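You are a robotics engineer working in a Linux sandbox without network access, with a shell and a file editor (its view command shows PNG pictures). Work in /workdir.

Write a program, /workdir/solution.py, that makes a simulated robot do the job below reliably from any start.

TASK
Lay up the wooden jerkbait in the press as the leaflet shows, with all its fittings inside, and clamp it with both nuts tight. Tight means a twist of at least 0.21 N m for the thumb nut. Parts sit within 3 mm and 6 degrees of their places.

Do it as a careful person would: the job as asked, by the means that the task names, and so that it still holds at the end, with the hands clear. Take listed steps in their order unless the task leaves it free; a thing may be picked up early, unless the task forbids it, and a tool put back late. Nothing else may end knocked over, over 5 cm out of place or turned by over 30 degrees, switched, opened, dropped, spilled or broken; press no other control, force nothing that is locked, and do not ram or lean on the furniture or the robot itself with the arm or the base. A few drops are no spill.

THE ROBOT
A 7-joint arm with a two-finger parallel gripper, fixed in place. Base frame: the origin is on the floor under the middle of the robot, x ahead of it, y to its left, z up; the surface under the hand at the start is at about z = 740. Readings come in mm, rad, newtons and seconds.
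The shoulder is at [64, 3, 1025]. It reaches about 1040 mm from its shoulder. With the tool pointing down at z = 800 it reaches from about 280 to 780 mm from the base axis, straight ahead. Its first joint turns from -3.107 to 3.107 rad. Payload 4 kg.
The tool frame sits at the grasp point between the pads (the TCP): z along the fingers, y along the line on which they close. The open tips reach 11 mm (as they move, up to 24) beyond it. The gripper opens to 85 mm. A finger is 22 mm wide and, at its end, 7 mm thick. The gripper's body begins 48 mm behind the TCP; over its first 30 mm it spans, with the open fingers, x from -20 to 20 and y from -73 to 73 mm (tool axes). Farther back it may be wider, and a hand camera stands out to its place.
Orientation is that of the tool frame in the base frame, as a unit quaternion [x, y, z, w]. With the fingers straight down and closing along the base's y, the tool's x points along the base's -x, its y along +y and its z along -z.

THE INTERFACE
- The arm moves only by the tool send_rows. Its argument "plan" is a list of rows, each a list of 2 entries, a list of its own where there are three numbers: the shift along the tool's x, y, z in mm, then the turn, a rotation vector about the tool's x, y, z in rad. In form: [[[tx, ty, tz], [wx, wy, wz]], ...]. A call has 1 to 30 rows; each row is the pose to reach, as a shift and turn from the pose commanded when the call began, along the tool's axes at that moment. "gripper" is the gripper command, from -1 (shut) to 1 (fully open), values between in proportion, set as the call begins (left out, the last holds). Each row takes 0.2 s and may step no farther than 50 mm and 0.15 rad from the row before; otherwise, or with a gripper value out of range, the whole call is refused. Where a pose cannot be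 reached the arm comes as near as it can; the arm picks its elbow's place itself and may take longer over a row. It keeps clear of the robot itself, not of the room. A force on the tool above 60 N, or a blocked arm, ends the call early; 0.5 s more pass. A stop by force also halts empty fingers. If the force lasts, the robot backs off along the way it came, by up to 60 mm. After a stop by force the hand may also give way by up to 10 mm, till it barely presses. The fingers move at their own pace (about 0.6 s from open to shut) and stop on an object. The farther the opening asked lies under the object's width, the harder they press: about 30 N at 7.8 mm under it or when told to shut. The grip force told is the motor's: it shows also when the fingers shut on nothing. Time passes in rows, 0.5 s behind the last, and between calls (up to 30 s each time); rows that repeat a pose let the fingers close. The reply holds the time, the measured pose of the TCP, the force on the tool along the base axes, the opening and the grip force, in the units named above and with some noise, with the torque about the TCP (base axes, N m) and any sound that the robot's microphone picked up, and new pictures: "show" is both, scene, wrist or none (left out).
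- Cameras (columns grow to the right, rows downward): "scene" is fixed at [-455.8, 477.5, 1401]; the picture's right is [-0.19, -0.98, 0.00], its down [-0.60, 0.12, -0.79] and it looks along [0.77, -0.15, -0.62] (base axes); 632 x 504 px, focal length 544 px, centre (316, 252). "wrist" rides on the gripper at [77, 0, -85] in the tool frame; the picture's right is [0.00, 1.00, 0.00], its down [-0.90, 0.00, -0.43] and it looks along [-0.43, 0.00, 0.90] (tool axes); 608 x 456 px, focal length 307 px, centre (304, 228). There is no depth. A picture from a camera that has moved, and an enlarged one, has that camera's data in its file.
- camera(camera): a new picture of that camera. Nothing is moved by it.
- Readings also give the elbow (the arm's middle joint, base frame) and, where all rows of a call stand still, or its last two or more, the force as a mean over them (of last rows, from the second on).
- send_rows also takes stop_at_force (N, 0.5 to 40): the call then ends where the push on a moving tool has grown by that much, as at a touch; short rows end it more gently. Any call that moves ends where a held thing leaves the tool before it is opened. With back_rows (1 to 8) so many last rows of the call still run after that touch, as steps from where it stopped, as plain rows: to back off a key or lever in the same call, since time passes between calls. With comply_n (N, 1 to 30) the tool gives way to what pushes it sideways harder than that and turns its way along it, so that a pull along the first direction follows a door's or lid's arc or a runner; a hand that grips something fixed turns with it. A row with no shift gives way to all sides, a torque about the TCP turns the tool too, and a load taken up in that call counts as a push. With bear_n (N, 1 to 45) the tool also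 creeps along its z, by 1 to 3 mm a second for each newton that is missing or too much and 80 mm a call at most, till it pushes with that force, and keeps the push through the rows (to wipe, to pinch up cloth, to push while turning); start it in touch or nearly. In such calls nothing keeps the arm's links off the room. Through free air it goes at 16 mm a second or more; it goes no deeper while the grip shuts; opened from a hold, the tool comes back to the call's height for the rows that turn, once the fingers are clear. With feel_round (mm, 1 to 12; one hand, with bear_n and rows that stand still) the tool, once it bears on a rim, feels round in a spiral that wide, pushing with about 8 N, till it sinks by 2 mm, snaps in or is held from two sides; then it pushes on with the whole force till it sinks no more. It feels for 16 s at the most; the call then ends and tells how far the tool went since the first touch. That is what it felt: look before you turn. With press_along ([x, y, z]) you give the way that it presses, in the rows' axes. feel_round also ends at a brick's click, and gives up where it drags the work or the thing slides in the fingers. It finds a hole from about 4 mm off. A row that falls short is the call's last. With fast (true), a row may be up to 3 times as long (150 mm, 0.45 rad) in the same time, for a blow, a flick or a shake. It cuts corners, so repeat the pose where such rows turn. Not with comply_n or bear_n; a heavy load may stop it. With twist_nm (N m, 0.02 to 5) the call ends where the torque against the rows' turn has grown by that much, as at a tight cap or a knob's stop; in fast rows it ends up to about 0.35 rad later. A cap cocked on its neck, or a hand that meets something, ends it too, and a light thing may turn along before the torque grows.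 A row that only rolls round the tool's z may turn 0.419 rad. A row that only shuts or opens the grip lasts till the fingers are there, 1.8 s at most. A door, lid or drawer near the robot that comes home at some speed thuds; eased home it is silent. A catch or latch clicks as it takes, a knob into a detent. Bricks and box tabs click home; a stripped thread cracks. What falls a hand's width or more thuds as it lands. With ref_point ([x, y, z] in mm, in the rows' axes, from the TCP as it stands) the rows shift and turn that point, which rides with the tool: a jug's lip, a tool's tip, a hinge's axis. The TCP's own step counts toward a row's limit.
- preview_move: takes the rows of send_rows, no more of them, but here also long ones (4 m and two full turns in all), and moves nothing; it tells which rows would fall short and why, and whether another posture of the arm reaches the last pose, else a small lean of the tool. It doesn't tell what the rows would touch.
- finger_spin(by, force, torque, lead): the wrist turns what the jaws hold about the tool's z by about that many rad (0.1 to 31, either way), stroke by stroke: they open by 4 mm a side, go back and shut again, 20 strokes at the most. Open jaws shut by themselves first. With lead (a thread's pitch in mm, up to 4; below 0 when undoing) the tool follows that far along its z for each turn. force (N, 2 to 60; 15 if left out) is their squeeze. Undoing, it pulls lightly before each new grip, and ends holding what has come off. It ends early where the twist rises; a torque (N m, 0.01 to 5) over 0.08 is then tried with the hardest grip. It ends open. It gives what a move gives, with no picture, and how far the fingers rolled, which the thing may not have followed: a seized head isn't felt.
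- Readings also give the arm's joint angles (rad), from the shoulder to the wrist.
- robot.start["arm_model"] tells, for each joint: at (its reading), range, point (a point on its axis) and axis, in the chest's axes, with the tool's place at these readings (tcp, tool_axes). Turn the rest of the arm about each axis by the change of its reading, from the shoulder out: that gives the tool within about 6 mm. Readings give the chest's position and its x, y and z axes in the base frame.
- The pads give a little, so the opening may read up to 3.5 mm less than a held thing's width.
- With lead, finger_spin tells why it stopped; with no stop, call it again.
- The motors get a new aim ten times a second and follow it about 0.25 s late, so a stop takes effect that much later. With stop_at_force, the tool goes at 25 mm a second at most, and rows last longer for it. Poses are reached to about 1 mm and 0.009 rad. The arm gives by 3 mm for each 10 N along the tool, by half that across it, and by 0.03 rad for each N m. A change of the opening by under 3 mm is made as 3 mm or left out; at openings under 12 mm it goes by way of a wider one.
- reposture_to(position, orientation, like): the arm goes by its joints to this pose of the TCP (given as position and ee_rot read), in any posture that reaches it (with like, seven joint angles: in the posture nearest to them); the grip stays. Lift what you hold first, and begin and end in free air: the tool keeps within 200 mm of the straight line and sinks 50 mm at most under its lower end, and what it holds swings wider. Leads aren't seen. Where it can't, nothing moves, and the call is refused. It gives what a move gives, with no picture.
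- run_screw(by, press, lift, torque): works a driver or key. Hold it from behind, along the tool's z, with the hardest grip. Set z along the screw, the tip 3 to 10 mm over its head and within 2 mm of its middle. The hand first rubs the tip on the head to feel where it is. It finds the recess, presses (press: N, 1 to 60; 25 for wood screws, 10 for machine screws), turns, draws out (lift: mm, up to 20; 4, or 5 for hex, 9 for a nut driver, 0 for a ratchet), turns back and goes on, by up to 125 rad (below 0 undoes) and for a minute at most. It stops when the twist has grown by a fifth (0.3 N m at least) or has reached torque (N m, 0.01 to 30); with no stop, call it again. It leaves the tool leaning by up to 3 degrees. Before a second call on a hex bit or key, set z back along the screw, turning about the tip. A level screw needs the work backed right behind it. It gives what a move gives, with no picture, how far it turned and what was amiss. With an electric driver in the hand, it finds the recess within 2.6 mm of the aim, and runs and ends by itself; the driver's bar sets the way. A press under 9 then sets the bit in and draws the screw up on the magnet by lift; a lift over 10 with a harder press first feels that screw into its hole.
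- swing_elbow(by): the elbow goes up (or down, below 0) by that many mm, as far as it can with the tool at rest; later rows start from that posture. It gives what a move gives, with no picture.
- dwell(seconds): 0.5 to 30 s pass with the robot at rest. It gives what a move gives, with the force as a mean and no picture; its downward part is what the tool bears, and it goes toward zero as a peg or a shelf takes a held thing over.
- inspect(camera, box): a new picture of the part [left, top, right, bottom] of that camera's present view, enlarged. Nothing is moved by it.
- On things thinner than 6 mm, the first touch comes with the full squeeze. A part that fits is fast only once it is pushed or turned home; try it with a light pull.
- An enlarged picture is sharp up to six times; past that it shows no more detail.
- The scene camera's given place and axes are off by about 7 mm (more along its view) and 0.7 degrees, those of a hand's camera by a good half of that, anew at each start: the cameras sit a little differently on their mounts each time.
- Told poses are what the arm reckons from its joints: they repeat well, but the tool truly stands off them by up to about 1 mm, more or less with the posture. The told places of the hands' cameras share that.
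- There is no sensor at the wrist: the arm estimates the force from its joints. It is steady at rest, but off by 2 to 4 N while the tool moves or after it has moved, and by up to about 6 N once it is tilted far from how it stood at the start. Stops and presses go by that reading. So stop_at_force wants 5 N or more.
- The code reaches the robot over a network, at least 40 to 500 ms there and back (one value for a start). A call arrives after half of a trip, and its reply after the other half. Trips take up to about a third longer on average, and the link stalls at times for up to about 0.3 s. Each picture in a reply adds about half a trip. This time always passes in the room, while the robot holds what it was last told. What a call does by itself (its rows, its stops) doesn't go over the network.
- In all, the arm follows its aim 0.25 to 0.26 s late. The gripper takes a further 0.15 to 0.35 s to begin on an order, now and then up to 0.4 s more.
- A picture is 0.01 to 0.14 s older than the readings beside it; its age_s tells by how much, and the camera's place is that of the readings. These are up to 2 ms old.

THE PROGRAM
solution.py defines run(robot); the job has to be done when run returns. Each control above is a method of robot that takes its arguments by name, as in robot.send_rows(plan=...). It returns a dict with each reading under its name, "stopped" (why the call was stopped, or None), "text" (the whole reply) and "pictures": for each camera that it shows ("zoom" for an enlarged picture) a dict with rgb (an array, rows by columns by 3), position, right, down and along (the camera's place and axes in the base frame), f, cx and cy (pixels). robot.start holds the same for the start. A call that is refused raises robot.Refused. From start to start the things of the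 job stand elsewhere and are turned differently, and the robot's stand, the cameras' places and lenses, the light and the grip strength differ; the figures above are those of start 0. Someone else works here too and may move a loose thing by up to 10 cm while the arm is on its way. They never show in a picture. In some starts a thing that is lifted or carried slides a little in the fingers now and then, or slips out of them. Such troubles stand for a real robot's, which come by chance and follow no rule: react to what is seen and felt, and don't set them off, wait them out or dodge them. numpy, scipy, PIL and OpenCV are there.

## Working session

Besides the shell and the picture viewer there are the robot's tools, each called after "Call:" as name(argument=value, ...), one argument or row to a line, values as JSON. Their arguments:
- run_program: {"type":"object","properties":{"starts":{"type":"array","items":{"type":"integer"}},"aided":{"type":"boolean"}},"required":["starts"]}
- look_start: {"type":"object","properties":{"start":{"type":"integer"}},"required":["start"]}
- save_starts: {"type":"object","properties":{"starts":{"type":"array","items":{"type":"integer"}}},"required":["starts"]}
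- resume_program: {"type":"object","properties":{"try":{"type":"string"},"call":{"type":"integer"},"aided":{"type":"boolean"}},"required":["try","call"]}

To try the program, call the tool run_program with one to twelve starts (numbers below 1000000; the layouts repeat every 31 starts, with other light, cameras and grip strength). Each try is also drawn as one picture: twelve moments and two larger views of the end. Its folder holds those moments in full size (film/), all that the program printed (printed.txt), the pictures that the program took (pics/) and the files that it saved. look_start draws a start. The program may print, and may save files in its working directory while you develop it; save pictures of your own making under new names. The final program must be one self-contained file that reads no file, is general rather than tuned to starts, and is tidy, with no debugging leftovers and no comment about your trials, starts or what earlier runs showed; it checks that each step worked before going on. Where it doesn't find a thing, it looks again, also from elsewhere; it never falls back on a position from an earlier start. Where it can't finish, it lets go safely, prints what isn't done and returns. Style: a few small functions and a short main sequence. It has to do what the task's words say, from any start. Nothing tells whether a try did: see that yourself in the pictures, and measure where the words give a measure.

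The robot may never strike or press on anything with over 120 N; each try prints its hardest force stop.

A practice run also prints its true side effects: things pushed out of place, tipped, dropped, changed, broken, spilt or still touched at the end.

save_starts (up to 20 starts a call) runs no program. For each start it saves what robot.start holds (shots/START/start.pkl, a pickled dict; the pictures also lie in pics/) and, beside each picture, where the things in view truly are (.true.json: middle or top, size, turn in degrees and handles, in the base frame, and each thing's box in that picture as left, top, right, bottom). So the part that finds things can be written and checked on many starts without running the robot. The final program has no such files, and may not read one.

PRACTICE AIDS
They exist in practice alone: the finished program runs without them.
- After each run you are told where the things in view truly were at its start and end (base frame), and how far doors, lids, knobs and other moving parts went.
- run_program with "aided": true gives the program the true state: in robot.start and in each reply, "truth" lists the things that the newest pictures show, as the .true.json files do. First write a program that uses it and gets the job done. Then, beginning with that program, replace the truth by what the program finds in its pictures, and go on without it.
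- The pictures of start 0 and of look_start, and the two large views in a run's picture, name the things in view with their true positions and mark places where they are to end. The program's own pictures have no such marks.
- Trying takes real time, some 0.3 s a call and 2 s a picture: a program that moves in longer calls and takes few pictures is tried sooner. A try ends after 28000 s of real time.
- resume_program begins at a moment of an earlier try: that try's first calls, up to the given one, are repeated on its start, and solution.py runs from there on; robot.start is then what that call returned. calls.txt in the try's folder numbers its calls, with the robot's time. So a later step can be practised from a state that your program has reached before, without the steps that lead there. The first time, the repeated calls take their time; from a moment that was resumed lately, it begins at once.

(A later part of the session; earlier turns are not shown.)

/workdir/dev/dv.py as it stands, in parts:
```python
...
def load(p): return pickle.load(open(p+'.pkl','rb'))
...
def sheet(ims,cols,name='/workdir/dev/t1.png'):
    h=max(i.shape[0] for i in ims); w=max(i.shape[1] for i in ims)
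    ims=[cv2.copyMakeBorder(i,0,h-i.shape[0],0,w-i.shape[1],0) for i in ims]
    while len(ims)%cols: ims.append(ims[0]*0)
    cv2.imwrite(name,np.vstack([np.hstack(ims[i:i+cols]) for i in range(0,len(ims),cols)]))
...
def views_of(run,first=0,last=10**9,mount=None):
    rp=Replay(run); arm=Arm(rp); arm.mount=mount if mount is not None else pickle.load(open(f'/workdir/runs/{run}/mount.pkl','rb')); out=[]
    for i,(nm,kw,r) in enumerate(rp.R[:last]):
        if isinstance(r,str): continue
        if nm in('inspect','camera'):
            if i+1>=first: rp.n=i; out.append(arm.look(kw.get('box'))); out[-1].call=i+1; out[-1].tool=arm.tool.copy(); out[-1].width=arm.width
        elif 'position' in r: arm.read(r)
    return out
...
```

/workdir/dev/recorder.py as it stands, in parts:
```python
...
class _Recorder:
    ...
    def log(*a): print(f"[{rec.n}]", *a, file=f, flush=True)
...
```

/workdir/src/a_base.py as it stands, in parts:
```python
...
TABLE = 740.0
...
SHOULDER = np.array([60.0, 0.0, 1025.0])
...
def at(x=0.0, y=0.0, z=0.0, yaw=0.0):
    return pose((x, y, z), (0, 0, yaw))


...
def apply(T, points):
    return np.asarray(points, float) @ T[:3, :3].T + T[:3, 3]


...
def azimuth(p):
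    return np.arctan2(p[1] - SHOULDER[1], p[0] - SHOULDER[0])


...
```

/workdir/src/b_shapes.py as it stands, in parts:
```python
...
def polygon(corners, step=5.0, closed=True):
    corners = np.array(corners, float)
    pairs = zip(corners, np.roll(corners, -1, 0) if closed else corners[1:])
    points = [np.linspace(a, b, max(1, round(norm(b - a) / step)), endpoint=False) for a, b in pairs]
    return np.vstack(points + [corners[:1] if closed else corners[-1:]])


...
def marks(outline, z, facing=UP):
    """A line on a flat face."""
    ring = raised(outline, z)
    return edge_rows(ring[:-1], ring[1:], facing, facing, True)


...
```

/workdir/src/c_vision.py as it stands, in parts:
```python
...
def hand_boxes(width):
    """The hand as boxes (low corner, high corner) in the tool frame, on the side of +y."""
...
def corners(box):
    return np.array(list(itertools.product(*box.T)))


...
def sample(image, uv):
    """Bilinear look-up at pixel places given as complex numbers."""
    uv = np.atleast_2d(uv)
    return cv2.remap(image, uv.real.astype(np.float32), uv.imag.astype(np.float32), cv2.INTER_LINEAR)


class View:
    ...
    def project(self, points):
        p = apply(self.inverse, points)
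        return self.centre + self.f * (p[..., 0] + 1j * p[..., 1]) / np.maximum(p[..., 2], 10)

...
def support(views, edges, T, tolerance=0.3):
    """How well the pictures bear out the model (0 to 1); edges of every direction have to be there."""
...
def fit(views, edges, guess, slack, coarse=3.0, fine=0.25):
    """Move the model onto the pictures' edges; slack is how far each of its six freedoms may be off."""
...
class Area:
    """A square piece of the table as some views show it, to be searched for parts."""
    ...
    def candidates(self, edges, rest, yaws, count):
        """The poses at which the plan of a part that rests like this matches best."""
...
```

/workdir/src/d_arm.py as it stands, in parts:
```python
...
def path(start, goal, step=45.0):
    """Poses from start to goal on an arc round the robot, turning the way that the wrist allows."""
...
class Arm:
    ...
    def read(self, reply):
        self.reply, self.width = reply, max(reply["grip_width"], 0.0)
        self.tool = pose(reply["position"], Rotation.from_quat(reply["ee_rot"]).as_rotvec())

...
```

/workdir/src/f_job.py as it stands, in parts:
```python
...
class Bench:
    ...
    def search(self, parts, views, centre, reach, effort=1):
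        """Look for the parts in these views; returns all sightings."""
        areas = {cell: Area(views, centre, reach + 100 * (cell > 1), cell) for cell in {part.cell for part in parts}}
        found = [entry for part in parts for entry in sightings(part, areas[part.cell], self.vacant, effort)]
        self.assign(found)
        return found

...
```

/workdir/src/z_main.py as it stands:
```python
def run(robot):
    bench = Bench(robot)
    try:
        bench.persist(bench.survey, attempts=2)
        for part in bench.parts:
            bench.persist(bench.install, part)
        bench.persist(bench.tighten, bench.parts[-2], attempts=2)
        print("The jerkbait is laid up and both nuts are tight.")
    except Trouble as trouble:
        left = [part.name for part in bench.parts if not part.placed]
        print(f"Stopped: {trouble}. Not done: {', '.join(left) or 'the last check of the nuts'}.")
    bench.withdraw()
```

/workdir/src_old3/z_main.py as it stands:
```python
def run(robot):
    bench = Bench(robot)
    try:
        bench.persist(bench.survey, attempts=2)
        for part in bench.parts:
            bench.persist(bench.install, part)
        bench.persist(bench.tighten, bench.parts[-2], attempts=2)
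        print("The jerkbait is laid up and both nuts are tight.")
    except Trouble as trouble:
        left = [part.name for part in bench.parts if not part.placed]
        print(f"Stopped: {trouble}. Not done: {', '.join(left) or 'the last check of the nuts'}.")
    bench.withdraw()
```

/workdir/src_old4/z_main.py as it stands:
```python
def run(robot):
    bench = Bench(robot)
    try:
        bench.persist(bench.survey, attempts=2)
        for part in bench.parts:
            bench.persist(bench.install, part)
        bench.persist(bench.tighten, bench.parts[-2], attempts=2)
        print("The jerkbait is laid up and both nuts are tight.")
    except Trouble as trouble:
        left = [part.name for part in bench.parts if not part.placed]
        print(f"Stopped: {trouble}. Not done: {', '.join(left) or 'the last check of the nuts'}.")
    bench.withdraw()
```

```bash
cd /workdir && cat dev/build.sh dev/recorder.py dev/dv.py dev/ed.py dev/summ.sh dev/res.sh; ls dev
```

```text
#!/bin/bash
# build.sh [main file] : development build with recorder
cd /workdir; cat src/[a-y]_*.py ${1:-src/z_main.py} dev/recorder.py > solution.py; python3 -m py_compile solution.py


# ---- development recorder
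import pickle as _pickle, traceback as _traceback, time as _time
class _Recorder:
    def __init__(self, robot):
        self._robot, self.Refused, self.start, self._f = robot, robot.Refused, robot.start, open("rec.pkl", "wb")
        self.n = 0
        _pickle.dump(robot.start, self._f)
    def __getattr__(self, name):
        def call(**kw):
            self.n += 1
            try:
                r = getattr(self._robot, name)(**kw)
            except self.Refused as e:
                _pickle.dump((name, kw, str(e)), self._f); self._f.flush(); raise
            c = dict(r); c["pictures"] = {k: {a: b for a, b in p.items() if a != "rgb"} for k, p in (r.get("pictures") or {}).items()}
            _pickle.dump((name, kw, c), self._f); self._f.flush()
            return r
        return call
_run = run
def run(robot):
    global log
    rec = _Recorder(robot); f = open("log.txt", "w")
    def log(*a): print(f"[{rec.n}]", *a, file=f, flush=True)
    np.set_printoptions(suppress=True, precision=2, linewidth=200)
    try: _run(rec)
    except Exception: _traceback.print_exc(limit=-3); _traceback.print_exc(file=f); f.flush()
    print("calls", rec.n, "cpu", round(_time.process_time()))
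import sys,glob,pickle,time,json,os
sys.path.insert(0,'/workdir/dev')
import numpy as np
np.set_printoptions(suppress=True,precision=2,linewidth=200)
def source(): return ''.join(open(f).read() for f in sorted(glob.glob('/workdir/src/[a-y]_*.py')))
exec(compile(source(),'lure','exec'),globals())
def load(p): return pickle.load(open(p+'.pkl','rb'))
def axes(pic):
    T=np.eye(4); T[:3,:3]=Rotation.from_matrix(np.c_[pic['right'],pic['down'],pic['along']]).as_matrix(); return T
def oldview(d,mount,width=None):
    tool=axes(d['pic'])@inv(MOUNT); tool[:3,3]=d['pos']; v=View(d['pic'],tool@mount)
    if width is not None:
        for b in hand_boxes(width)[:5]:
            for s in (1,-1): v.hide(apply(tool,corners(b)*(1,s,1)))
    return v
def draw(v,items,scale=1,crop=None,mask=False,tol=.4):
    im=(255*(v.rgb/255.)**.75).astype(np.uint8)[...,::-1].copy()
    if mask: im[v.free==0]//=2; im[v.free==0,0]+=60
    o=0
    if crop is not None:
        c=v.project(crop[0]); w=crop[1]*v.f/norm(v.camera[:3,3]-crop[0]); scale=400/w; o=c-w/2*(1+1j)
        im=cv2.warpAffine(im,np.array([[scale,0,-o.real*scale],[0,scale,-o.imag*scale]]),(400,400),flags=cv2.INTER_CUBIC)
    elif scale!=1: im=cv2.warpAffine(im,np.array([[scale,0,0],[0,scale,0.]]),(int(im.shape[1]*scale),int(im.shape[0]*scale)),flags=cv2.INTER_CUBIC)
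    for e,T in items:
        p,uv,n,sl=v.contour(e,T)
        if len(p)<1: continue
        off,w=v.nearest_edges(uv,n,np.hypot(tol*np.median(norm(sl,axis=1)),.6))
        for q,k in zip((uv-o)*scale,w): cv2.circle(im,(int(q.real*8),int(q.imag*8)),8,(0,int(255*k),int(255*(1-k))),-1,cv2.LINE_AA,3)
    return im
def sheet(ims,cols,name='/workdir/dev/t1.png'):
    h=max(i.shape[0] for i in ims); w=max(i.shape[1] for i in ims)
    ims=[cv2.copyMakeBorder(i,0,h-i.shape[0],0,w-i.shape[1],0) for i in ims]
    while len(ims)%cols: ims.append(ims[0]*0)
    cv2.imwrite(name,np.vstack([np.hstack(ims[i:i+cols]) for i in range(0,len(ims),cols)]))
def desc(T): return f"{T[:3,3].round(1)} yaw {np.degrees(np.arctan2(T[1,0],T[0,0])):.2f} tilt {np.degrees(np.arccos(np.clip(T[2,2],-1,1))):.1f}"
def oldcal(s):
    vs=[]
    for n in ['g1_0','g1_1','g-0.5_0']:
        d=load(f'/workdir/runs/012_start{s}/{n}'); v=View(d['pic'],MOUNT); v.edges=finger_edges(d['extra'][0]); vs.append(v)
    G=[at(*g) for g in itertools.product(np.arange(-6,7,2.),repeat=3)]
    G.sort(key=lambda T:-support(vs,None,T,1.0))
    F=[fit(vs,None,T,(5,5,5,.01,.01,.01),1.5,.05) for T in G[:4]]; S=[support(vs,None,T,.15) for T in F]
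    return F,S,vs
def records(run):
    d=f'/workdir/runs/{run}'; f=open(d+'/rec.pkl','rb'); start=pickle.load(f); R=[]
    files=sorted(p for p in glob.glob(d+'/pics/*.png') if not os.path.basename(p).startswith('000_')); 
    files.sort(key=lambda p:int(os.path.basename(p).split('_')[0])); k=0
    if 'wrist' not in (start.get('pictures') or {}): start=dict(start,pictures=pickle.load(open(sorted(glob.glob(f'/workdir/dev/state_*_{run.split("_")[1]}_*.pkl'))[0],'rb'))['start']['pictures'])
    while True:
        try: r=pickle.load(f)
        except EOFError: break
        if isinstance(r[2],dict):
            for name in sorted(r[2]['pictures']):
                P=r[2]['pictures'][name]
                if k==0 and norm(np.subtract(json.load(open(files[0][:-3]+'json'))['position'],P['position']))>.01: k=1
                P['file']=files[k]; k+=1
        R.append(r)
    return start,R
class Replay:
    class Refused(Exception): pass
    class End(BaseException): pass
    def __init__(s,run,stop=None): s.start,s.R=records(run); s.n=0; s.stop=stop or len(s.R)
    def __getattr__(s,name):
        def call(**kw):
            if s.n>=s.stop: raise s.End('end')
            nm,k0,r=s.R[s.n]; s.n+=1
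            if nm!=name: raise s.End(f'diverged at {s.n}: {nm} vs {name}')
            if isinstance(r,str): raise s.Refused(r)
            r=dict(r); r['pictures']={k:dict(p,rgb=cv2.imread(p['file'])[...,::-1].copy()) for k,p in r['pictures'].items()}
            return r
        return call
def truth_of(R):
    out=[]
    for r in R:
        if isinstance(r[2],dict):
            for t in r[2].get('truth') or []:
                if not any(o['name']==t['name'] and norm(np.subtract(o['centre'],t['centre']))<3 for o in out): out.append(t)
    return out
def views_of(run,first=0,last=10**9,mount=None):
    rp=Replay(run); arm=Arm(rp); arm.mount=mount if mount is not None else pickle.load(open(f'/workdir/runs/{run}/mount.pkl','rb')); out=[]
    for i,(nm,kw,r) in enumerate(rp.R[:last]):
        if isinstance(r,str): continue
        if nm in('inspect','camera'):
            if i+1>=first: rp.n=i; out.append(arm.look(kw.get('box'))); out[-1].call=i+1; out[-1].tool=arm.tool.copy(); out[-1].width=arm.width
        elif 'position' in r: arm.read(r)
    return out
def track(run,name,first,last,rel=True):
    f=open(f'/workdir/runs/{run}/rec.pkl','rb'); pickle.load(f); i=0; prev=None
    while i<last:
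        try: n,k,r=pickle.load(f)
        except EOFError: break
        i+=1
        if i>=first and isinstance(r,dict) and 'position' in r:
            T=pose(r['position'],Rotation.from_quat(r['ee_rot']).as_rotvec())
            d=[(t['centre'],t['yaw'],t['tilt'],t['foot_top_z']) for t in r.get('truth') or [] if name in t['name']]
            print(i,T[:3,3],'w',r['grip_width'],'F',r['force'],(r['stopped'] or '')[:45],d if d!=prev else '"'); prev=d
def shots(run,calls,cols=3,size=(608,456)):
    s,R=records(run); ims=[]
    for c in calls:
        r=R[c-1][2]
        if isinstance(r,dict) and r['pictures']:
            im=cv2.resize(cv2.imread(list(r['pictures'].values())[0]['file']),size); cv2.putText(im,str(c),(5,25),0,1,(0,255,0),2); ims.append(im)
    sheet(ims,cols)
def forces(run,first,last,only=None):
    f=open(f'/workdir/runs/{run}/rec.pkl','rb'); pickle.load(f); i=0
    while i<last:
        try: n,k,r=pickle.load(f)
        except EOFError: break
        i+=1
        if i>=first and isinstance(r,dict) and 'position' in r and (only is None or only in k):
            T=pose(r['position'],Rotation.from_quat(r['ee_rot']).as_rotvec())
            print(i,T[:3,3],'h %.2f'%to_polar(T)[3],'w',r['grip_width'],'F',r['force'],'M',r['moment'],(r['stopped'] or '')[:110])
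def truths(run,first,last,name):
    f=open(f'/workdir/runs/{run}/rec.pkl','rb'); pickle.load(f); i=0; prev=None
    while i<last:
        try: n,k,r=pickle.load(f)
        except EOFError: break
        i+=1
        if i>=first and isinstance(r,dict):
            d=[(t['name'][:9],t['centre'],t['yaw'],t['tilt']) for t in r.get('truth') or [] if any(s in t['name'] for s in name.split('|'))]
            if d and d!=prev: print(i,d); prev=d
def sub(path, old, new):
    path='/workdir/src/'+path; s=open(path).read(); assert s.count(old)==1,(path,old,s.count(old)); open(path,'w').write(s.replace(old,new))
def between(path, a, b, new):
    path='/workdir/src/'+path; s=open(path).read(); i=s.index(a); j=s.index(b,i); open(path,'w').write(s[:i]+new+s[j:])
#!/bin/bash
for d in /workdir/runs/$1_*; do echo "== $(basename $d): $(grep CHECK $d/log.txt | sed -E 's/.*CHECK [a-z ]+ ([0-9.]+) .*/\1/' | tr '\n' ' ')"; grep "TROUBLE\|\] find\|Error" $d/log.txt | cut -c1-130 | sed -E 's/^\[[0-9]+\] (TROUBLE I can.t get at)/\1/' | uniq; done
#!/bin/bash
# res.sh run call count : build a program that goes on from this call
cd /workdir/dev; [ -f state_$1_$2.pkl ] || python3 state.py $1 $2 >/dev/null
(echo "NAME, COUNT = \"$1_$2\", $3"; cat m_resume.py) > /tmp/m.py; ./build.sh /tmp/m.py
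M.pkl
__pycache__
build.sh
cal1.py
cal2.py
cal3.py
dv.py
e1.py
e2.py
e3.py
e4.py
ed.py
g81.pkl
geo1.py
geo2.py
geo3.py
geo4.py
joint.npy
lay2.py
lay3.py
lay4.py
layout.txt
leaf0.png
leaf1.png
leaf2.png
lib0.py
m_resume.py
m_scene0.png
m_scene1.png
m_sweep.py
m_wrist0.png
m_wrist1.png
meas.py
mock.py
mont.py
mounts.py
opts.py
recorder.py
replay.py
res.sh
state.py
state_018_start39_104.pkl
state_018_start50_171.pkl
state_021_start81_110.pkl
summ.sh
t.py
t0.py
t1.png
t2.png
t_a.py
t_b.py
t_big.py
t_c.py
t_cal.py
t_cal2.py
t_d.py
t_e.py
t_f.py
t_g.py
t_h.py
t_lean.py
t_plan.py
t_show.py
t_small.py
tile.py
tint.py
tint0.pkl
tint1.pkl
truth0.py
x5.npy
x_nut.py
```

```bash
cd /workdir && ls runs | tail -15; ls shots | head -50; ls runs/027_start67 runs/027_start67/film; cat dev/mock.py; cat dev/tint.py
```

```text
022_start43
023_start81
024_start81
025_start81
026_start81
027_start112
027_start62
027_start67
027_start71
027_start72
027_start73
027_start80
027_start82
027_start89
027_start90
0
1
10
11
12
13
14
15
16
17
18
19
2
20
21
22
23
24
25
26
27
28
29
3
30
4
5
6
7
8
9
runs/027_start67:
calls.txt
film
film.png
log.txt
mount.pkl
pics
printed.txt
rec.pkl
solution.py

runs/027_start67/film:
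00_0s.png
01_27s.png
02_55s.png
03_94s.png
04_121s.png
05_143s.png
06_178s.png
07_211s.png
08_265s.png
09_332s.png
10_389s.png
11_465s.png
"""kinematic mock: truth for vision, checks rows, reach and clearances"""
from dv import *
import dv
from truth0 import truth0
exec(open('/workdir/src/z_main.py').read(),dv.__dict__)
NAMES={'glue press':'press','grooved lure half':'grooved half','wire harness':'wire harness','large lead weight':'large weight','medium lead weight':'medium weight','small lead weight':'small weight','red rattle':'rattle','plain lure half':'plain half','clamp bar':'clamp bar'}
def world(s,rng):
    W={}; tw={'beech dowel':['head dowel','tail dowel'],'thumb nut':['head nut','tail nut']}; seen=[]
    for t in truth0(s):
        if any(o['name']==t['name'] and norm(np.subtract(o['centre'],t['centre']))<4 for o in seen): continue
        seen.append(t); n=NAMES.get(t['name']) or (tw[t['name']].pop(0) if tw.get(t['name']) else None)
        T=at(*t['centre'],np.radians(t['yaw']))
        if 'leaflet' in t['name']:
            f=T@at(0,-70,0); f[2,3]=TABLE
            if radius(f[:3,3])>radius(T[:3,3]): f=T@at(yaw=np.pi)@at(0,-70,0); f[2,3]=TABLE
            W['leaflet']=f
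        if not n: continue
        if t['tilt']>20: T=T@pitched(np.radians(t['tilt']))
        elif t['tilt']>2: T=T@rolled(np.radians(t['tilt']))
        W[n]=T@{'press':at(z=-5),'grooved half':at(z=8.5),'wire harness':at(y=17.3),'plain half':at(z=-8.5),'clamp bar':at(z=-8)}.get(n,at(z=-8.5) if 'nut' in n else at())
    return W
class Mock:
    class Refused(Exception): pass
    def __init__(m,s):
        m.start=pickle.load(open(f'/workdir/shots/{s}/start.pkl','rb')); m.W=world(s,np.random.default_rng(s)); m.T=pose(m.start['position'],Rotation.from_quat(m.start['ee_rot']).as_rotvec())
        m.w=85; m.held=None; m.n=0; m.t=0; m.notes={}; m.turn={}
    def reply(m,stop=None): m.n+=1; return {'position':m.T[:3,3].tolist(),'ee_rot':Rotation.from_matrix(m.T[:3,:3]).as_quat().tolist(),'grip_width':m.w,'finger_force':0,'force':[0,0,0],'stopped':stop,'joint angles':[0]*7}
    def reposture_to(m,position,orientation,like): m.T=pose(position,Rotation.from_quat(orientation).as_rotvec()); return m.reply()
    def note(m,k,v):
        k=(k,m.phase); m.notes[k]=min(m.notes.get(k,1e9),round(float(v),1))
    def send_rows(m,plan,gripper=None,twist_nm=None,**kw):
        assert 1<=len(plan)<=30; b=m.b; m.t+=.2*len(plan)+.7
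        P={p.name:p for p in [b.press]+b.parts}
        if gripper is not None:
            w=(gripper+1)*42.5; m.w=w
            if w>0 and m.held and not isinstance(m.held[0],dv.Nut) and norm((m.W["press"]@m.held[0].seat-m.W[m.held[0].name])[:3,3])<9 and m.held[0].entry<12: m.W[m.held[0].name]=m.W["press"]@m.held[0].seat
            if w>0: m.held=None
            else:
                tip=apply(m.T,(0,0,18)); p=m.part
                if norm(apply(m.W[p.name],p.core)-tip,axis=1).min()<15: m.held=(p,inv(m.T)@m.W[p.name]); m.w=p.span(inv(m.W[p.name])@m.T)
        T0=m.T; last=np.eye(4)
        for sh,tu in plan:
            S=pose(sh,tu); d=inv(last)@S
            if norm(d[:3,3])>50 or norm(turn_of(d))>.15: raise m.Refused(f'row too long {norm(d[:3,3])} {norm(turn_of(d))}')
            last=S; prev=m.T; m.T=T0@S
            if twist_nm and m.held:
                m.turn[m.held[0].name]=m.turn.get(m.held[0].name,0)+abs(turn_of(m.T@inv(prev))[2])
                if m.turn[m.held[0].name]>39: m.W[m.held[0].name]=m.W['press']@m.held[0].seat; m.held=(m.held[0],inv(m.T)@m.W[m.held[0].name]); return m.reply('the torque grew by the amount asked')
            if not reachable(m.T) and 270.5<norm(wrist_of(m.T))<726.5: m.note('unreach',-norm(m.T[:3,3]-309.5*m.T[:3,2]-SHOULDER))
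            if len(b.leaflet):
                c=clearance(m.T,m.w,b.leaflet)
                if m.held: c=min(c,norm(apply(m.T@m.held[1],m.held[0].points[::9])[:,None]-b.leaflet,axis=2).min())
                if c<15: m.note('leaflet',c)
            obs=[apply(T,P[n].points) for n,T in m.W.items() if n in P and P[n] is not m.part]
            c=clearance(m.T,m.w,np.vstack(obs))
            if c<0 and m.phase[-3:] not in ("nut","alf"): m.note('hand',c)
            if m.held: m.W[m.held[0].name]=m.T@m.held[1]
        return m.reply()
class V:
    def hide(s,*a): pass
def trial(s,verbose=False,edit=None):
    m=Mock(s); m.part=None; m.phase='survey'; L=[]
    if edit: edit(m.W)
    dv.log=lambda *a: L.append(' '.join(map(str,a)))
    b=dv.Bench(m); m.b=b
    dv.Arm.look=lambda s,box=None: V(); dv.Arm.calibrate=lambda s: None
    dv.support=lambda *a,**k: .7; dv.refine=lambda part,views,guess,edges=None,slack=None: (.7,(m.W[part.name]@(DOWN if isinstance(part,dv.Peg) and m.W[part.name][:3,2]@guess[:3,2]<0 else at())).copy()); dv.likeness=lambda *a,**k: .7
    dv.regauge=lambda part,view,tool,grasp: grasp
    def search(self,parts,*a):
        for p in parts:
            if p.name in m.W: p.pose=m.W[p.name].copy()
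    dv.Bench.search=search
    def fl(self,v): 
        if 'leaflet' in m.W: self.leaflet=apply(m.W['leaflet'],LEAFLET_SHEET)
    dv.Bench.find_leaflet=fl
    if 'clamp bar' not in m.W: m.W['clamp bar']=at(620,-30,755,.8)
    b.survey(); out=[]
    for p in b.parts:
        m.part=p; m.phase=p.name
        if p.name not in m.W or (p.host.name not in m.W): m.W[p.name]=m.W['press']@p.seat; p.pose=m.W[p.name].copy(); p.placed=True; out.append('-'); continue
        try: b.install(p); out.append('+')
        except dv.Trouble as e: out.append(f'[{p.name}: {e}]'); m.held=b.held=None; m.W[p.name]=m.W['press']@p.seat; p.pose=m.W[p.name].copy(); p.placed=True; b.arm.unwind()
    print(s,''.join(out),'calls',m.n,'t',round(m.t),m.notes,flush=True)
    if verbose: print('\n'.join(l for l in L if l.startswith(('pick','place','CHECK'))))
if __name__=='__main__':
    for s in [int(a) for a in sys.argv[1:] if a!='v'] or range(31): trial(s,'v' in sys.argv)
from dv import *
import dv,re; dv.log=lambda *a:None
press,parts=bill_of_parts(); P={p.name:p for p in parts if isinstance(p,Peg)}
out=[]
for d in sorted(glob.glob('/workdir/runs/018_*')+glob.glob('/workdir/runs/021_*')+glob.glob('/workdir/runs/027_*'))[int(sys.argv[1])::2]:
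    run=os.path.basename(d); L=open(d+'/log.txt').read()
    C={}
    for m in re.finditer(r'\[(\d+)\]   confirm ([a-z ]+) ([\d.]+) shift .* at \[(.*)\] tilt ([\d.]+)',L):
        if m[2] in P and float(m[3])>.6 and float(m[5])<.1: C.setdefault(m[2],[]).append((int(m[1]),np.array(m[4].split(),float)))
    if not C: continue
    V=views_of(run,12,max(c[-1][0] for c in C.values()))
    for n,c in C.items():
        p=P[n]
        for kind,(call,pos) in (('survey',c[0]),('close',c[0]),('check',c[-1])):
            T=at(*pos); vs=[v for v in V if (v.call<52 if kind=='survey' else call-3<=v.call<=call)]
            px=[]
            for v in vs:
                if v.shows(apply(T,p.points[::7])):
                    mask=cv2.fillConvexPoly(np.zeros_like(v.free),v.hull(apply(T,p.points*.7)),1)&v.free
                    if mask.sum()>8: px.append(v.rgb[mask>0][::max(1,mask.sum()//300)] if kind!='survey' else v.rgb[mask>0])
            out.append((run,'rattle' if run=='027_start71' and n=='medium weight' else n,kind,px))
pickle.dump(out,open(f'tint{sys.argv[1]}.pkl','wb'))
```

```bash
cd /workdir && cat > /tmp/a.py <<'E'
exec(open('/workdir/dev/dv.py').read())
ims=[]
for s in (67,112,73,82,62,71):
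    ims.append(cv2.imread(f'/workdir/runs/027_start{s}/pics/000_scene.png') if os.path.exists(f'/workdir/runs/027_start{s}/pics/000_scene.png') else None)
    if ims[-1] is None:
        st=pickle.load(open(f'/workdir/runs/027_start{s}/rec.pkl','rb')); ims[-1]=st['pictures']['scene']['rgb'][...,::-1].copy()
sheet(ims,3)
E
python3 /tmp/a.py
```

```text
(no output)
```

View /workdir/dev/t1.png

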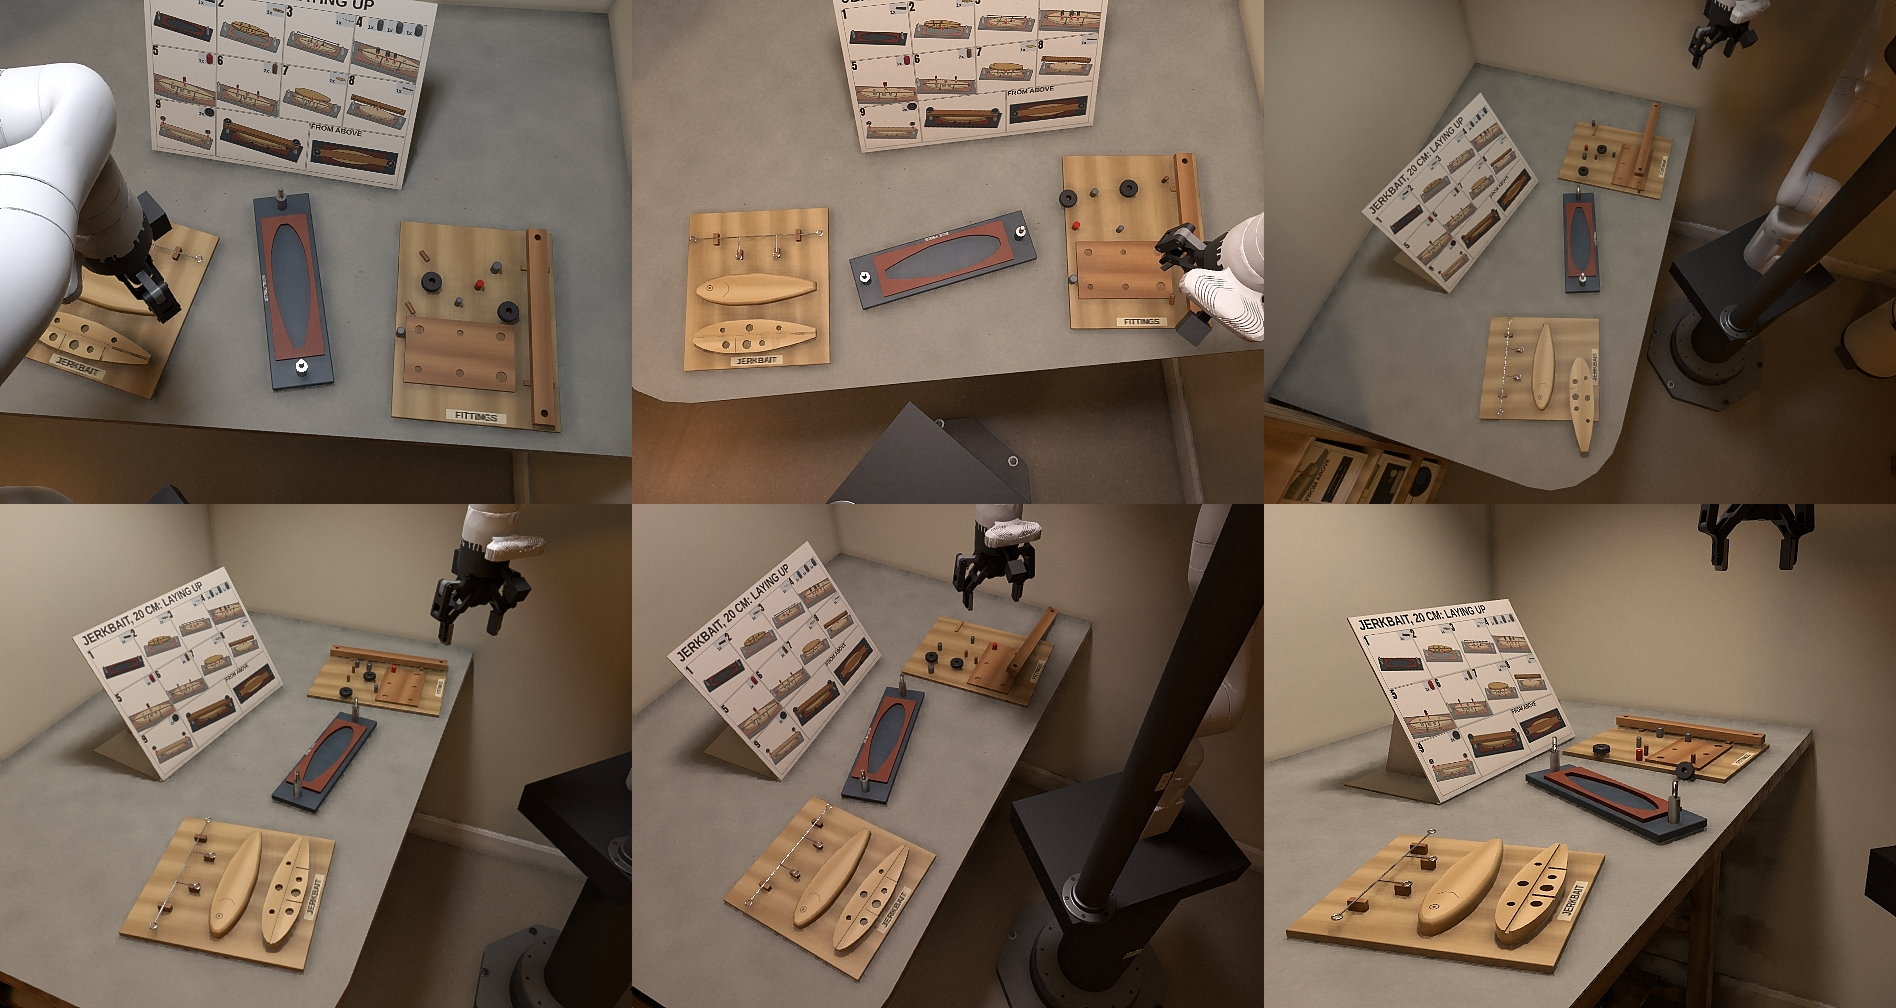

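```bash
cd /workdir && cat > /tmp/a.py <<'E'
exec(open('/workdir/dev/dv.py').read())
ims=[]
for s in (67,112,73,82,62,71,72,80):
    V=views_of(f'027_start{s}',10,36)
    V=[v for v in V if v.call>=12][:20]
    size,cell=460,2.5; c=np.array([650,0.])
    st=(np.arange(size)-size//2)*cell
    X,Y=np.meshgrid(c[0]-st,c[1]-st,indexing='ij'); grid=np.dstack([X,Y,np.full(X.shape,740.)])
    tot=np.zeros((size,size,3)); cnt=np.zeros((size,size))
    for v in V:
        uv=v.project(grid); m=sample(v.free,uv)>0
        tot+=sample(v.rgb,uv)*m[...,None]; cnt+=m
    im=(255*(tot/np.maximum(cnt,1)[...,None]/255)**.7).astype(np.uint8)[...,::-1].copy()
    cv2.putText(im,f'{s} {len(V)}',(5,25),0,.8,(0,255,0),2); ims.append(im)
sheet(ims,4)
E
python3 /tmp/a.py
```

```text
(no output)
```

View /workdir/dev/t1.png

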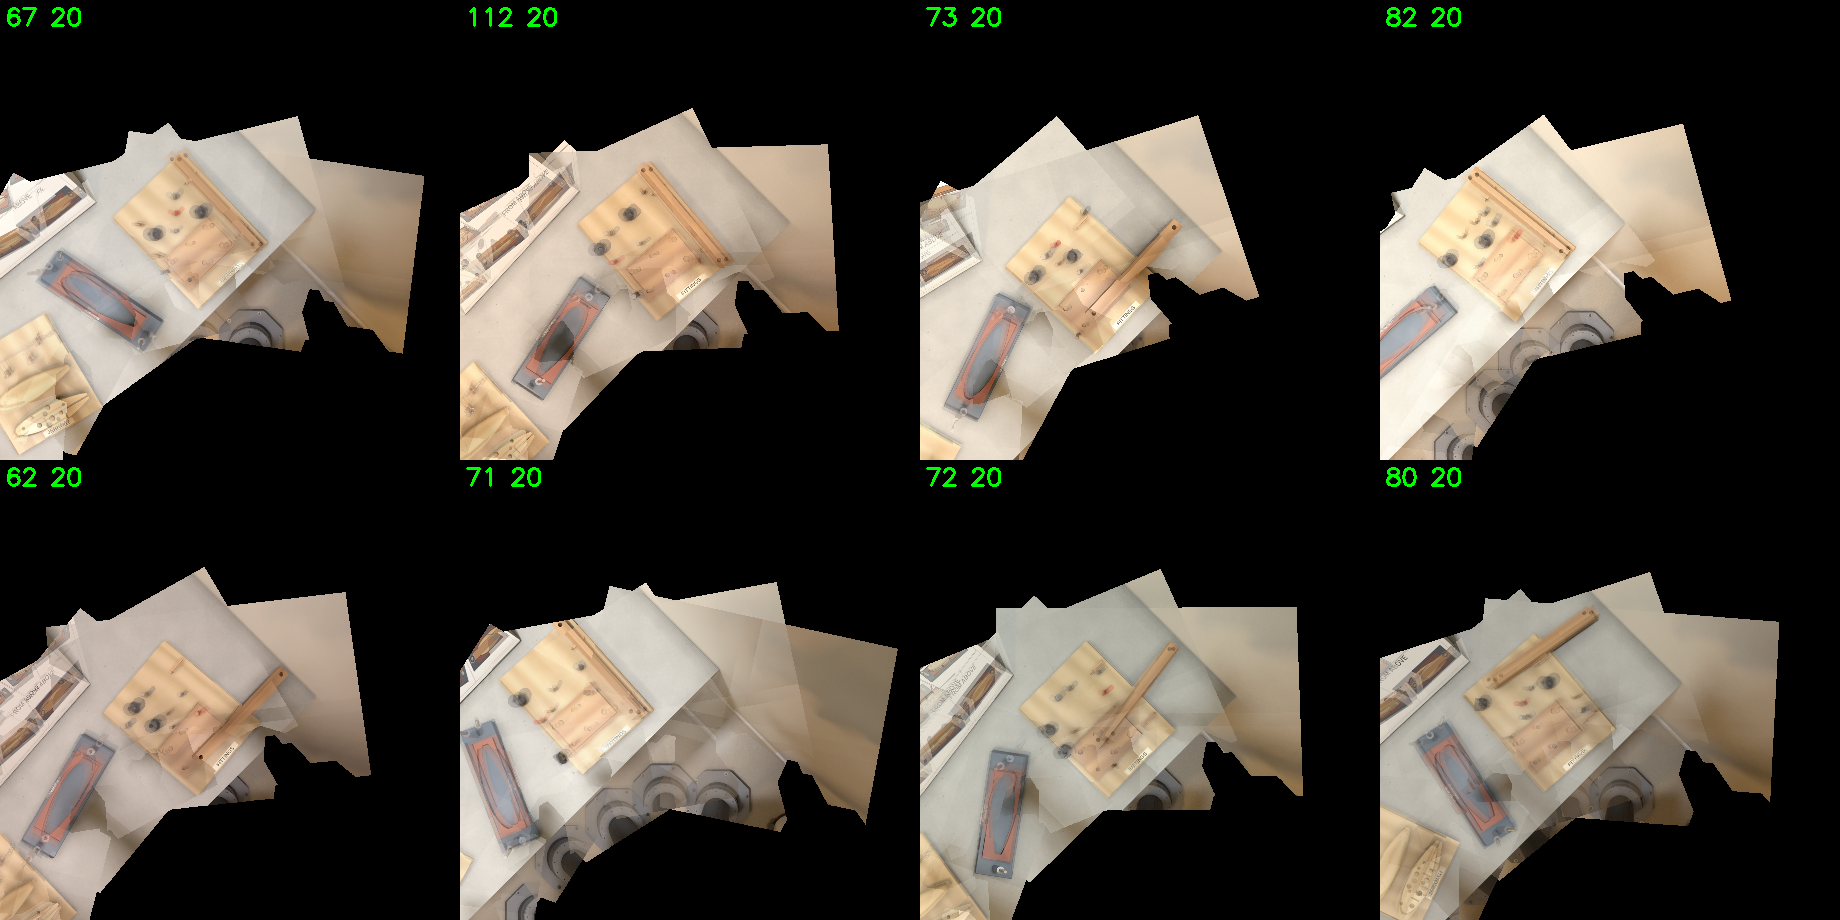

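```bash
cd /workdir && cat > dev/t_wall.py <<'E'
from dv import *
import dv,re
CORNER=np.vstack([marks(polygon([(0,0),(300,0)],6,False),0),marks(polygon([(0,0),(0,600)],12,False),0)])
for d in sorted(glob.glob('/workdir/runs/018_*')+glob.glob('/workdir/runs/021_*')+glob.glob('/workdir/runs/027_*'))[int(sys.argv[1])::2]:
    run=os.path.basename(d); L=open(d+'/log.txt').read()
    p=np.array(re.search(r'found press [\d.]+ \[(.*)\]',L)[1].split(),float)
    n=int(re.search(r'\[(\d+)\] found press',L)[1])
    V=views_of(run,10,min(n,45)); V=[v for v in V if v.call>=12][:20]
    st=pickle.load(open(d+'/rec.pkl','rb')); eye=st['pictures']['scene']; mid=eye["position"] + eye["along"] * (TABLE - eye["position"][2]) / eye["along"][2]
    t=time.time()
    az=azimuth(mid)
    area=Area(V,mid,800,3.0)
    G=area.candidates(CORNER,at(z=TABLE),az+np.arange(-.6,.6,.015),16)
    F=[fit(V,CORNER,T,(10,10,1,.001,.001,.03),6) for T in G]
    S=[(support(V,CORNER,T,.7),support(V,CORNER[:50],T,.7),-apply(inv(T),p)[1]*-1,T) for T in F]
    good=[e for e in S if e[0]>.3 and apply(inv(e[3]),p)[0]>0]
    best=max(good,key=lambda e:e[2]) if good else None
    out=f'{run} az {az:.2f} t {time.time()-t:.1f} '
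    if best:
        T=best[3]; Ti=inv(T)
        c=min(min(apply(Ti@v.tool,corners(b)*(1,s,1))[:,1].min() for b in hand_boxes(85) for s in (1,-1)) for v in V)
        out+=f'corner {T[:2,3].round()} yaw {np.arctan2(T[1,0],T[0,0]):.2f} s {best[0]:.2f} {best[1]:.2f} press {apply(Ti,p)[:2].round()} mid {apply(Ti,mid)[:2].round()} base {apply(Ti,SHOULDER)[:2].round()} sweep clear {c:.0f} | '
    print(out,' '.join(f'{e[0]:.2f}@{e[2]:.0f}' for e in sorted(S,key=lambda e:-e[2])[:5]),flush=True)
E
cd dev; python3 t_wall.py 0 > /tmp/w0 2>&1 & python3 /workdir/dev/t_wall.py 1 > /tmp/w1 2>&1; wait; cat /tmp/w0 /tmp/w1
```

```text
018_start32 az 0.71 t 1.1 corner [ 704. -143.] yaw 0.78 s 0.79 0.77 press [203. 649.] mid [202. 512.] base [-355.  556.] sweep clear 109 |  0.79@649 0.33@649 0.38@649 0.54@611 0.49@586
018_start36 az 0.56 t 1.1 corner [ 706. -214.] yaw 0.78 s 0.78 0.71 press [216. 543.] mid [213. 487.] base [-307.  608.] sweep clear 117 |  0.78@543 0.52@505 0.49@476 0.47@421 0.48@402
018_start38 az 0.85 t 1.1 corner [703. -71.] yaw 0.78 s 0.30 0.63 press [132. 644.] mid [130. 541.] base [-409.  501.] sweep clear 110 |  0.30@644 0.79@643 0.50@607 0.43@580 0.40@551
018_start41 az 0.90 t 1.0 corner [ 670. -181.] yaw 0.78 s 0.38 0.73 press [159. 625.] mid [227. 622.] base [-304.  559.] sweep clear 185 |  0.38@625 0.68@625 0.30@623 0.43@478 0.43@460
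018_start49 az 0.70 t 1.0 corner [ 746. -257.] yaw 0.78 s 0.50 0.03 press [203. 673.] mid [171. 627.] base [-305.  666.] sweep clear 218 |  0.50@673 0.45@636 0.33@563 0.78@562 0.33@398
021_start43 az 0.73 t 1.1 corner [ 728. -238.] yaw 0.79 s 0.58 0.04 press [193. 654.] mid [192. 614.] base [-304.  641.] sweep clear 203 |  0.58@654 0.32@620 0.83@620 0.31@620 0.52@583
021_start47 az 1.08 t 1.1 corner [ 669. -107.] yaw 0.79 s 0.79 0.77 press [167. 609.] mid [143. 654.] base [-353.  508.] sweep clear 209 |  0.79@609 0.59@570 0.55@540 0.54@475 0.56@446
021_start52 az 1.02 t 1.1 corner [705. -74.] yaw 0.79 s 0.80 0.67 press [244. 624.] mid [232. 660.] base [-403.  509.] sweep clear 185 |  0.80@624 0.62@585 0.48@554 0.41@531 0.48@479
021_start54 az 0.74 t 1.1 corner [ 672. -107.] yaw 0.78 s 0.79 0.74 press [197. 625.] mid [316. 478.] base [-357.  508.] sweep clear 72 |  0.79@625 0.51@589 0.46@560 0.43@509 0.56@454
021_start56 az 0.90 t 1.0 corner [ 672. -180.] yaw 0.79 s 0.64 0.64 press [212. 580.] mid [146. 613.] base [-303.  561.] sweep clear 185 |  0.64@580 0.28@579 0.29@579 0.37@435 0.57@414
027_start112 az 0.81 t 1.0 corner [ 671. -250.] yaw 0.79 s 0.74 0.74 press [201. 611.] mid [203. 618.] base [-255.  609.] sweep clear 196 |  0.74@611 0.52@469 0.57@456 0.36@450 0.39@418
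027_start67 az 0.63 t 1.1 corner [ 772. -282.] yaw 0.78 s 0.59 0.03 press [217. 638.] mid [283. 609.] base [-304.  703.] sweep clear 231 |  0.59@638 0.54@604 0.84@541 0.38@541 0.56@504
027_start72 az 0.78 t 1.0 corner [ 636. -216.] yaw 0.79 s 0.76 0.73 press [208. 625.] mid [184. 556.] base [-254.  560.] sweep clear 136 |  0.76@625 0.40@625 0.29@625 0.37@625 0.36@623
027_start80 az 0.69 t 1.1 corner [ 747. -257.] yaw 0.79 s 0.47 0.04 press [204. 673.] mid [209. 617.] base [-303.  668.] sweep clear 214 |  0.47@673 0.56@634 0.21@563 0.73@562 0.34@425
027_start89 az 0.66 t 1.2 corner [ 706. -214.] yaw 0.79 s 0.81 0.67 press [201. 694.] mid [203. 543.] base [-304.  608.] sweep clear 146 |  0.81@694 0.58@656 0.52@629 0.50@613 0.55@536
018_start34 az 1.13 t 1.1 corner [636. -71.] yaw 0.78 s 0.40 0.77 press [245. 597.] mid [ 86. 615.] base [-358.  457.] sweep clear 183 |  0.40@597 0.68@597 0.32@456 0.28@453 0.51@436
018_start37 az 0.97 t 1.1 corner [ 636. -144.] yaw 0.78 s 0.73 0.72 press [207. 585.] mid [219. 607.] base [-306.  509.] sweep clear 163 |  0.73@585 0.31@585 0.42@454 0.44@435 0.52@434
018_start39 az 0.83 t 1.2 corner [ 705. -142.] yaw 0.79 s 0.79 0.67 press [186. 662.] mid [201. 583.] base [-354.  557.] sweep clear 155 |  0.79@662 0.55@625 0.47@538 0.44@515 0.40@513
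018_start42 az 1.09 t 1.0 corner [699. -83.] yaw 0.79 s 0.37 0.67 press [ 92. 604.] mid [ 69. 654.] base [-390.  513.] sweep clear 219 |  0.28@604 0.37@604 0.65@604 0.34@604 0.38@604
018_start50 az 0.78 t 1.1 corner [ 670. -249.] yaw 0.78 s 0.59 0.58 press [200. 610.] mid [163. 605.] base [-255.  607.] sweep clear 185 |  0.23@611 0.20@611 0.27@610 0.59@610 0.50@455
021_start46 az 0.66 t 1.1 corner [ 706. -144.] yaw 0.78 s 0.76 0.69 press [178. 541.] mid [244. 484.] base [-356.  558.] sweep clear 97 |  0.76@541 0.34@541 0.53@505 0.39@395 0.39@378
021_start48 az 0.71 t 1.1 corner [ 704. -144.] yaw 0.79 s 0.77 0.63 press [201. 569.] mid [254. 511.] base [-353.  557.] sweep clear 111 |  0.77@569 0.54@531 0.50@508 0.48@477 0.44@420
021_start53 az 0.95 t 1.1 corner [ 598. -108.] yaw 0.79 s 0.60 0.56 press [195. 531.] mid [253. 550.] base [-304.  457.] sweep clear 102 |  0.60@531 0.34@530 0.52@496 0.42@392 0.62@391
021_start55 az 0.93 t 1.1 corner [ 711. -149.] yaw 0.79 s 0.60 0.04 press [193. 649.] mid [183. 643.] base [-355.  567.] sweep clear 202 |  0.60@649 0.27@590 0.33@590 0.83@589 0.48@553
021_start81 az 0.80 t 1.0 corner [ 671. -251.] yaw 0.79 s 0.79 0.77 press [202. 611.] mid [138. 614.] base [-254.  609.] sweep clear 194 |  0.79@611 0.59@606 0.44@574 0.32@476 0.55@462
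027_start62 az 0.88 t 1.1 corner [ 636. -216.] yaw 0.79 s 0.74 0.81 press [264. 616.] mid [138. 596.] base [-254.  560.] sweep clear 175 |  0.74@616 0.32@615 0.46@615 0.53@615 0.51@454
027_start71 az 0.56 t 1.1 corner [703. -73.] yaw 0.78 s 0.77 0.53 press [181. 594.] mid [367. 331.] base [-404.  506.] sweep clear 16 |  0.77@594 0.77@594 0.54@558 0.47@530 0.34@434
027_start73 az 1.07 t 1.0 corner [ 672. -109.] yaw 0.78 s 0.32 0.76 press [124. 604.] mid [125. 652.] base [-357.  509.] sweep clear 210 |  0.32@604 0.76@604 0.50@604 0.34@604 0.43@604
027_start82 az 0.99 t 1.2 corner [669. -38.] yaw 0.79 s 0.69 0.61 press [194. 607.] mid [217. 588.] base [-404.  457.] sweep clear 121 |  0.69@607 0.19@606 0.31@606 0.45@571 0.40@541
027_start90 az 0.88 t 1.1 corner [ 704. -217.] yaw 0.78 s 0.34 0.69 press [233. 610.] mid [257. 662.] base [-305.  608.] sweep clear 225 |  0.34@610 0.76@610 0.52@448 0.26@446 0.29@403
```

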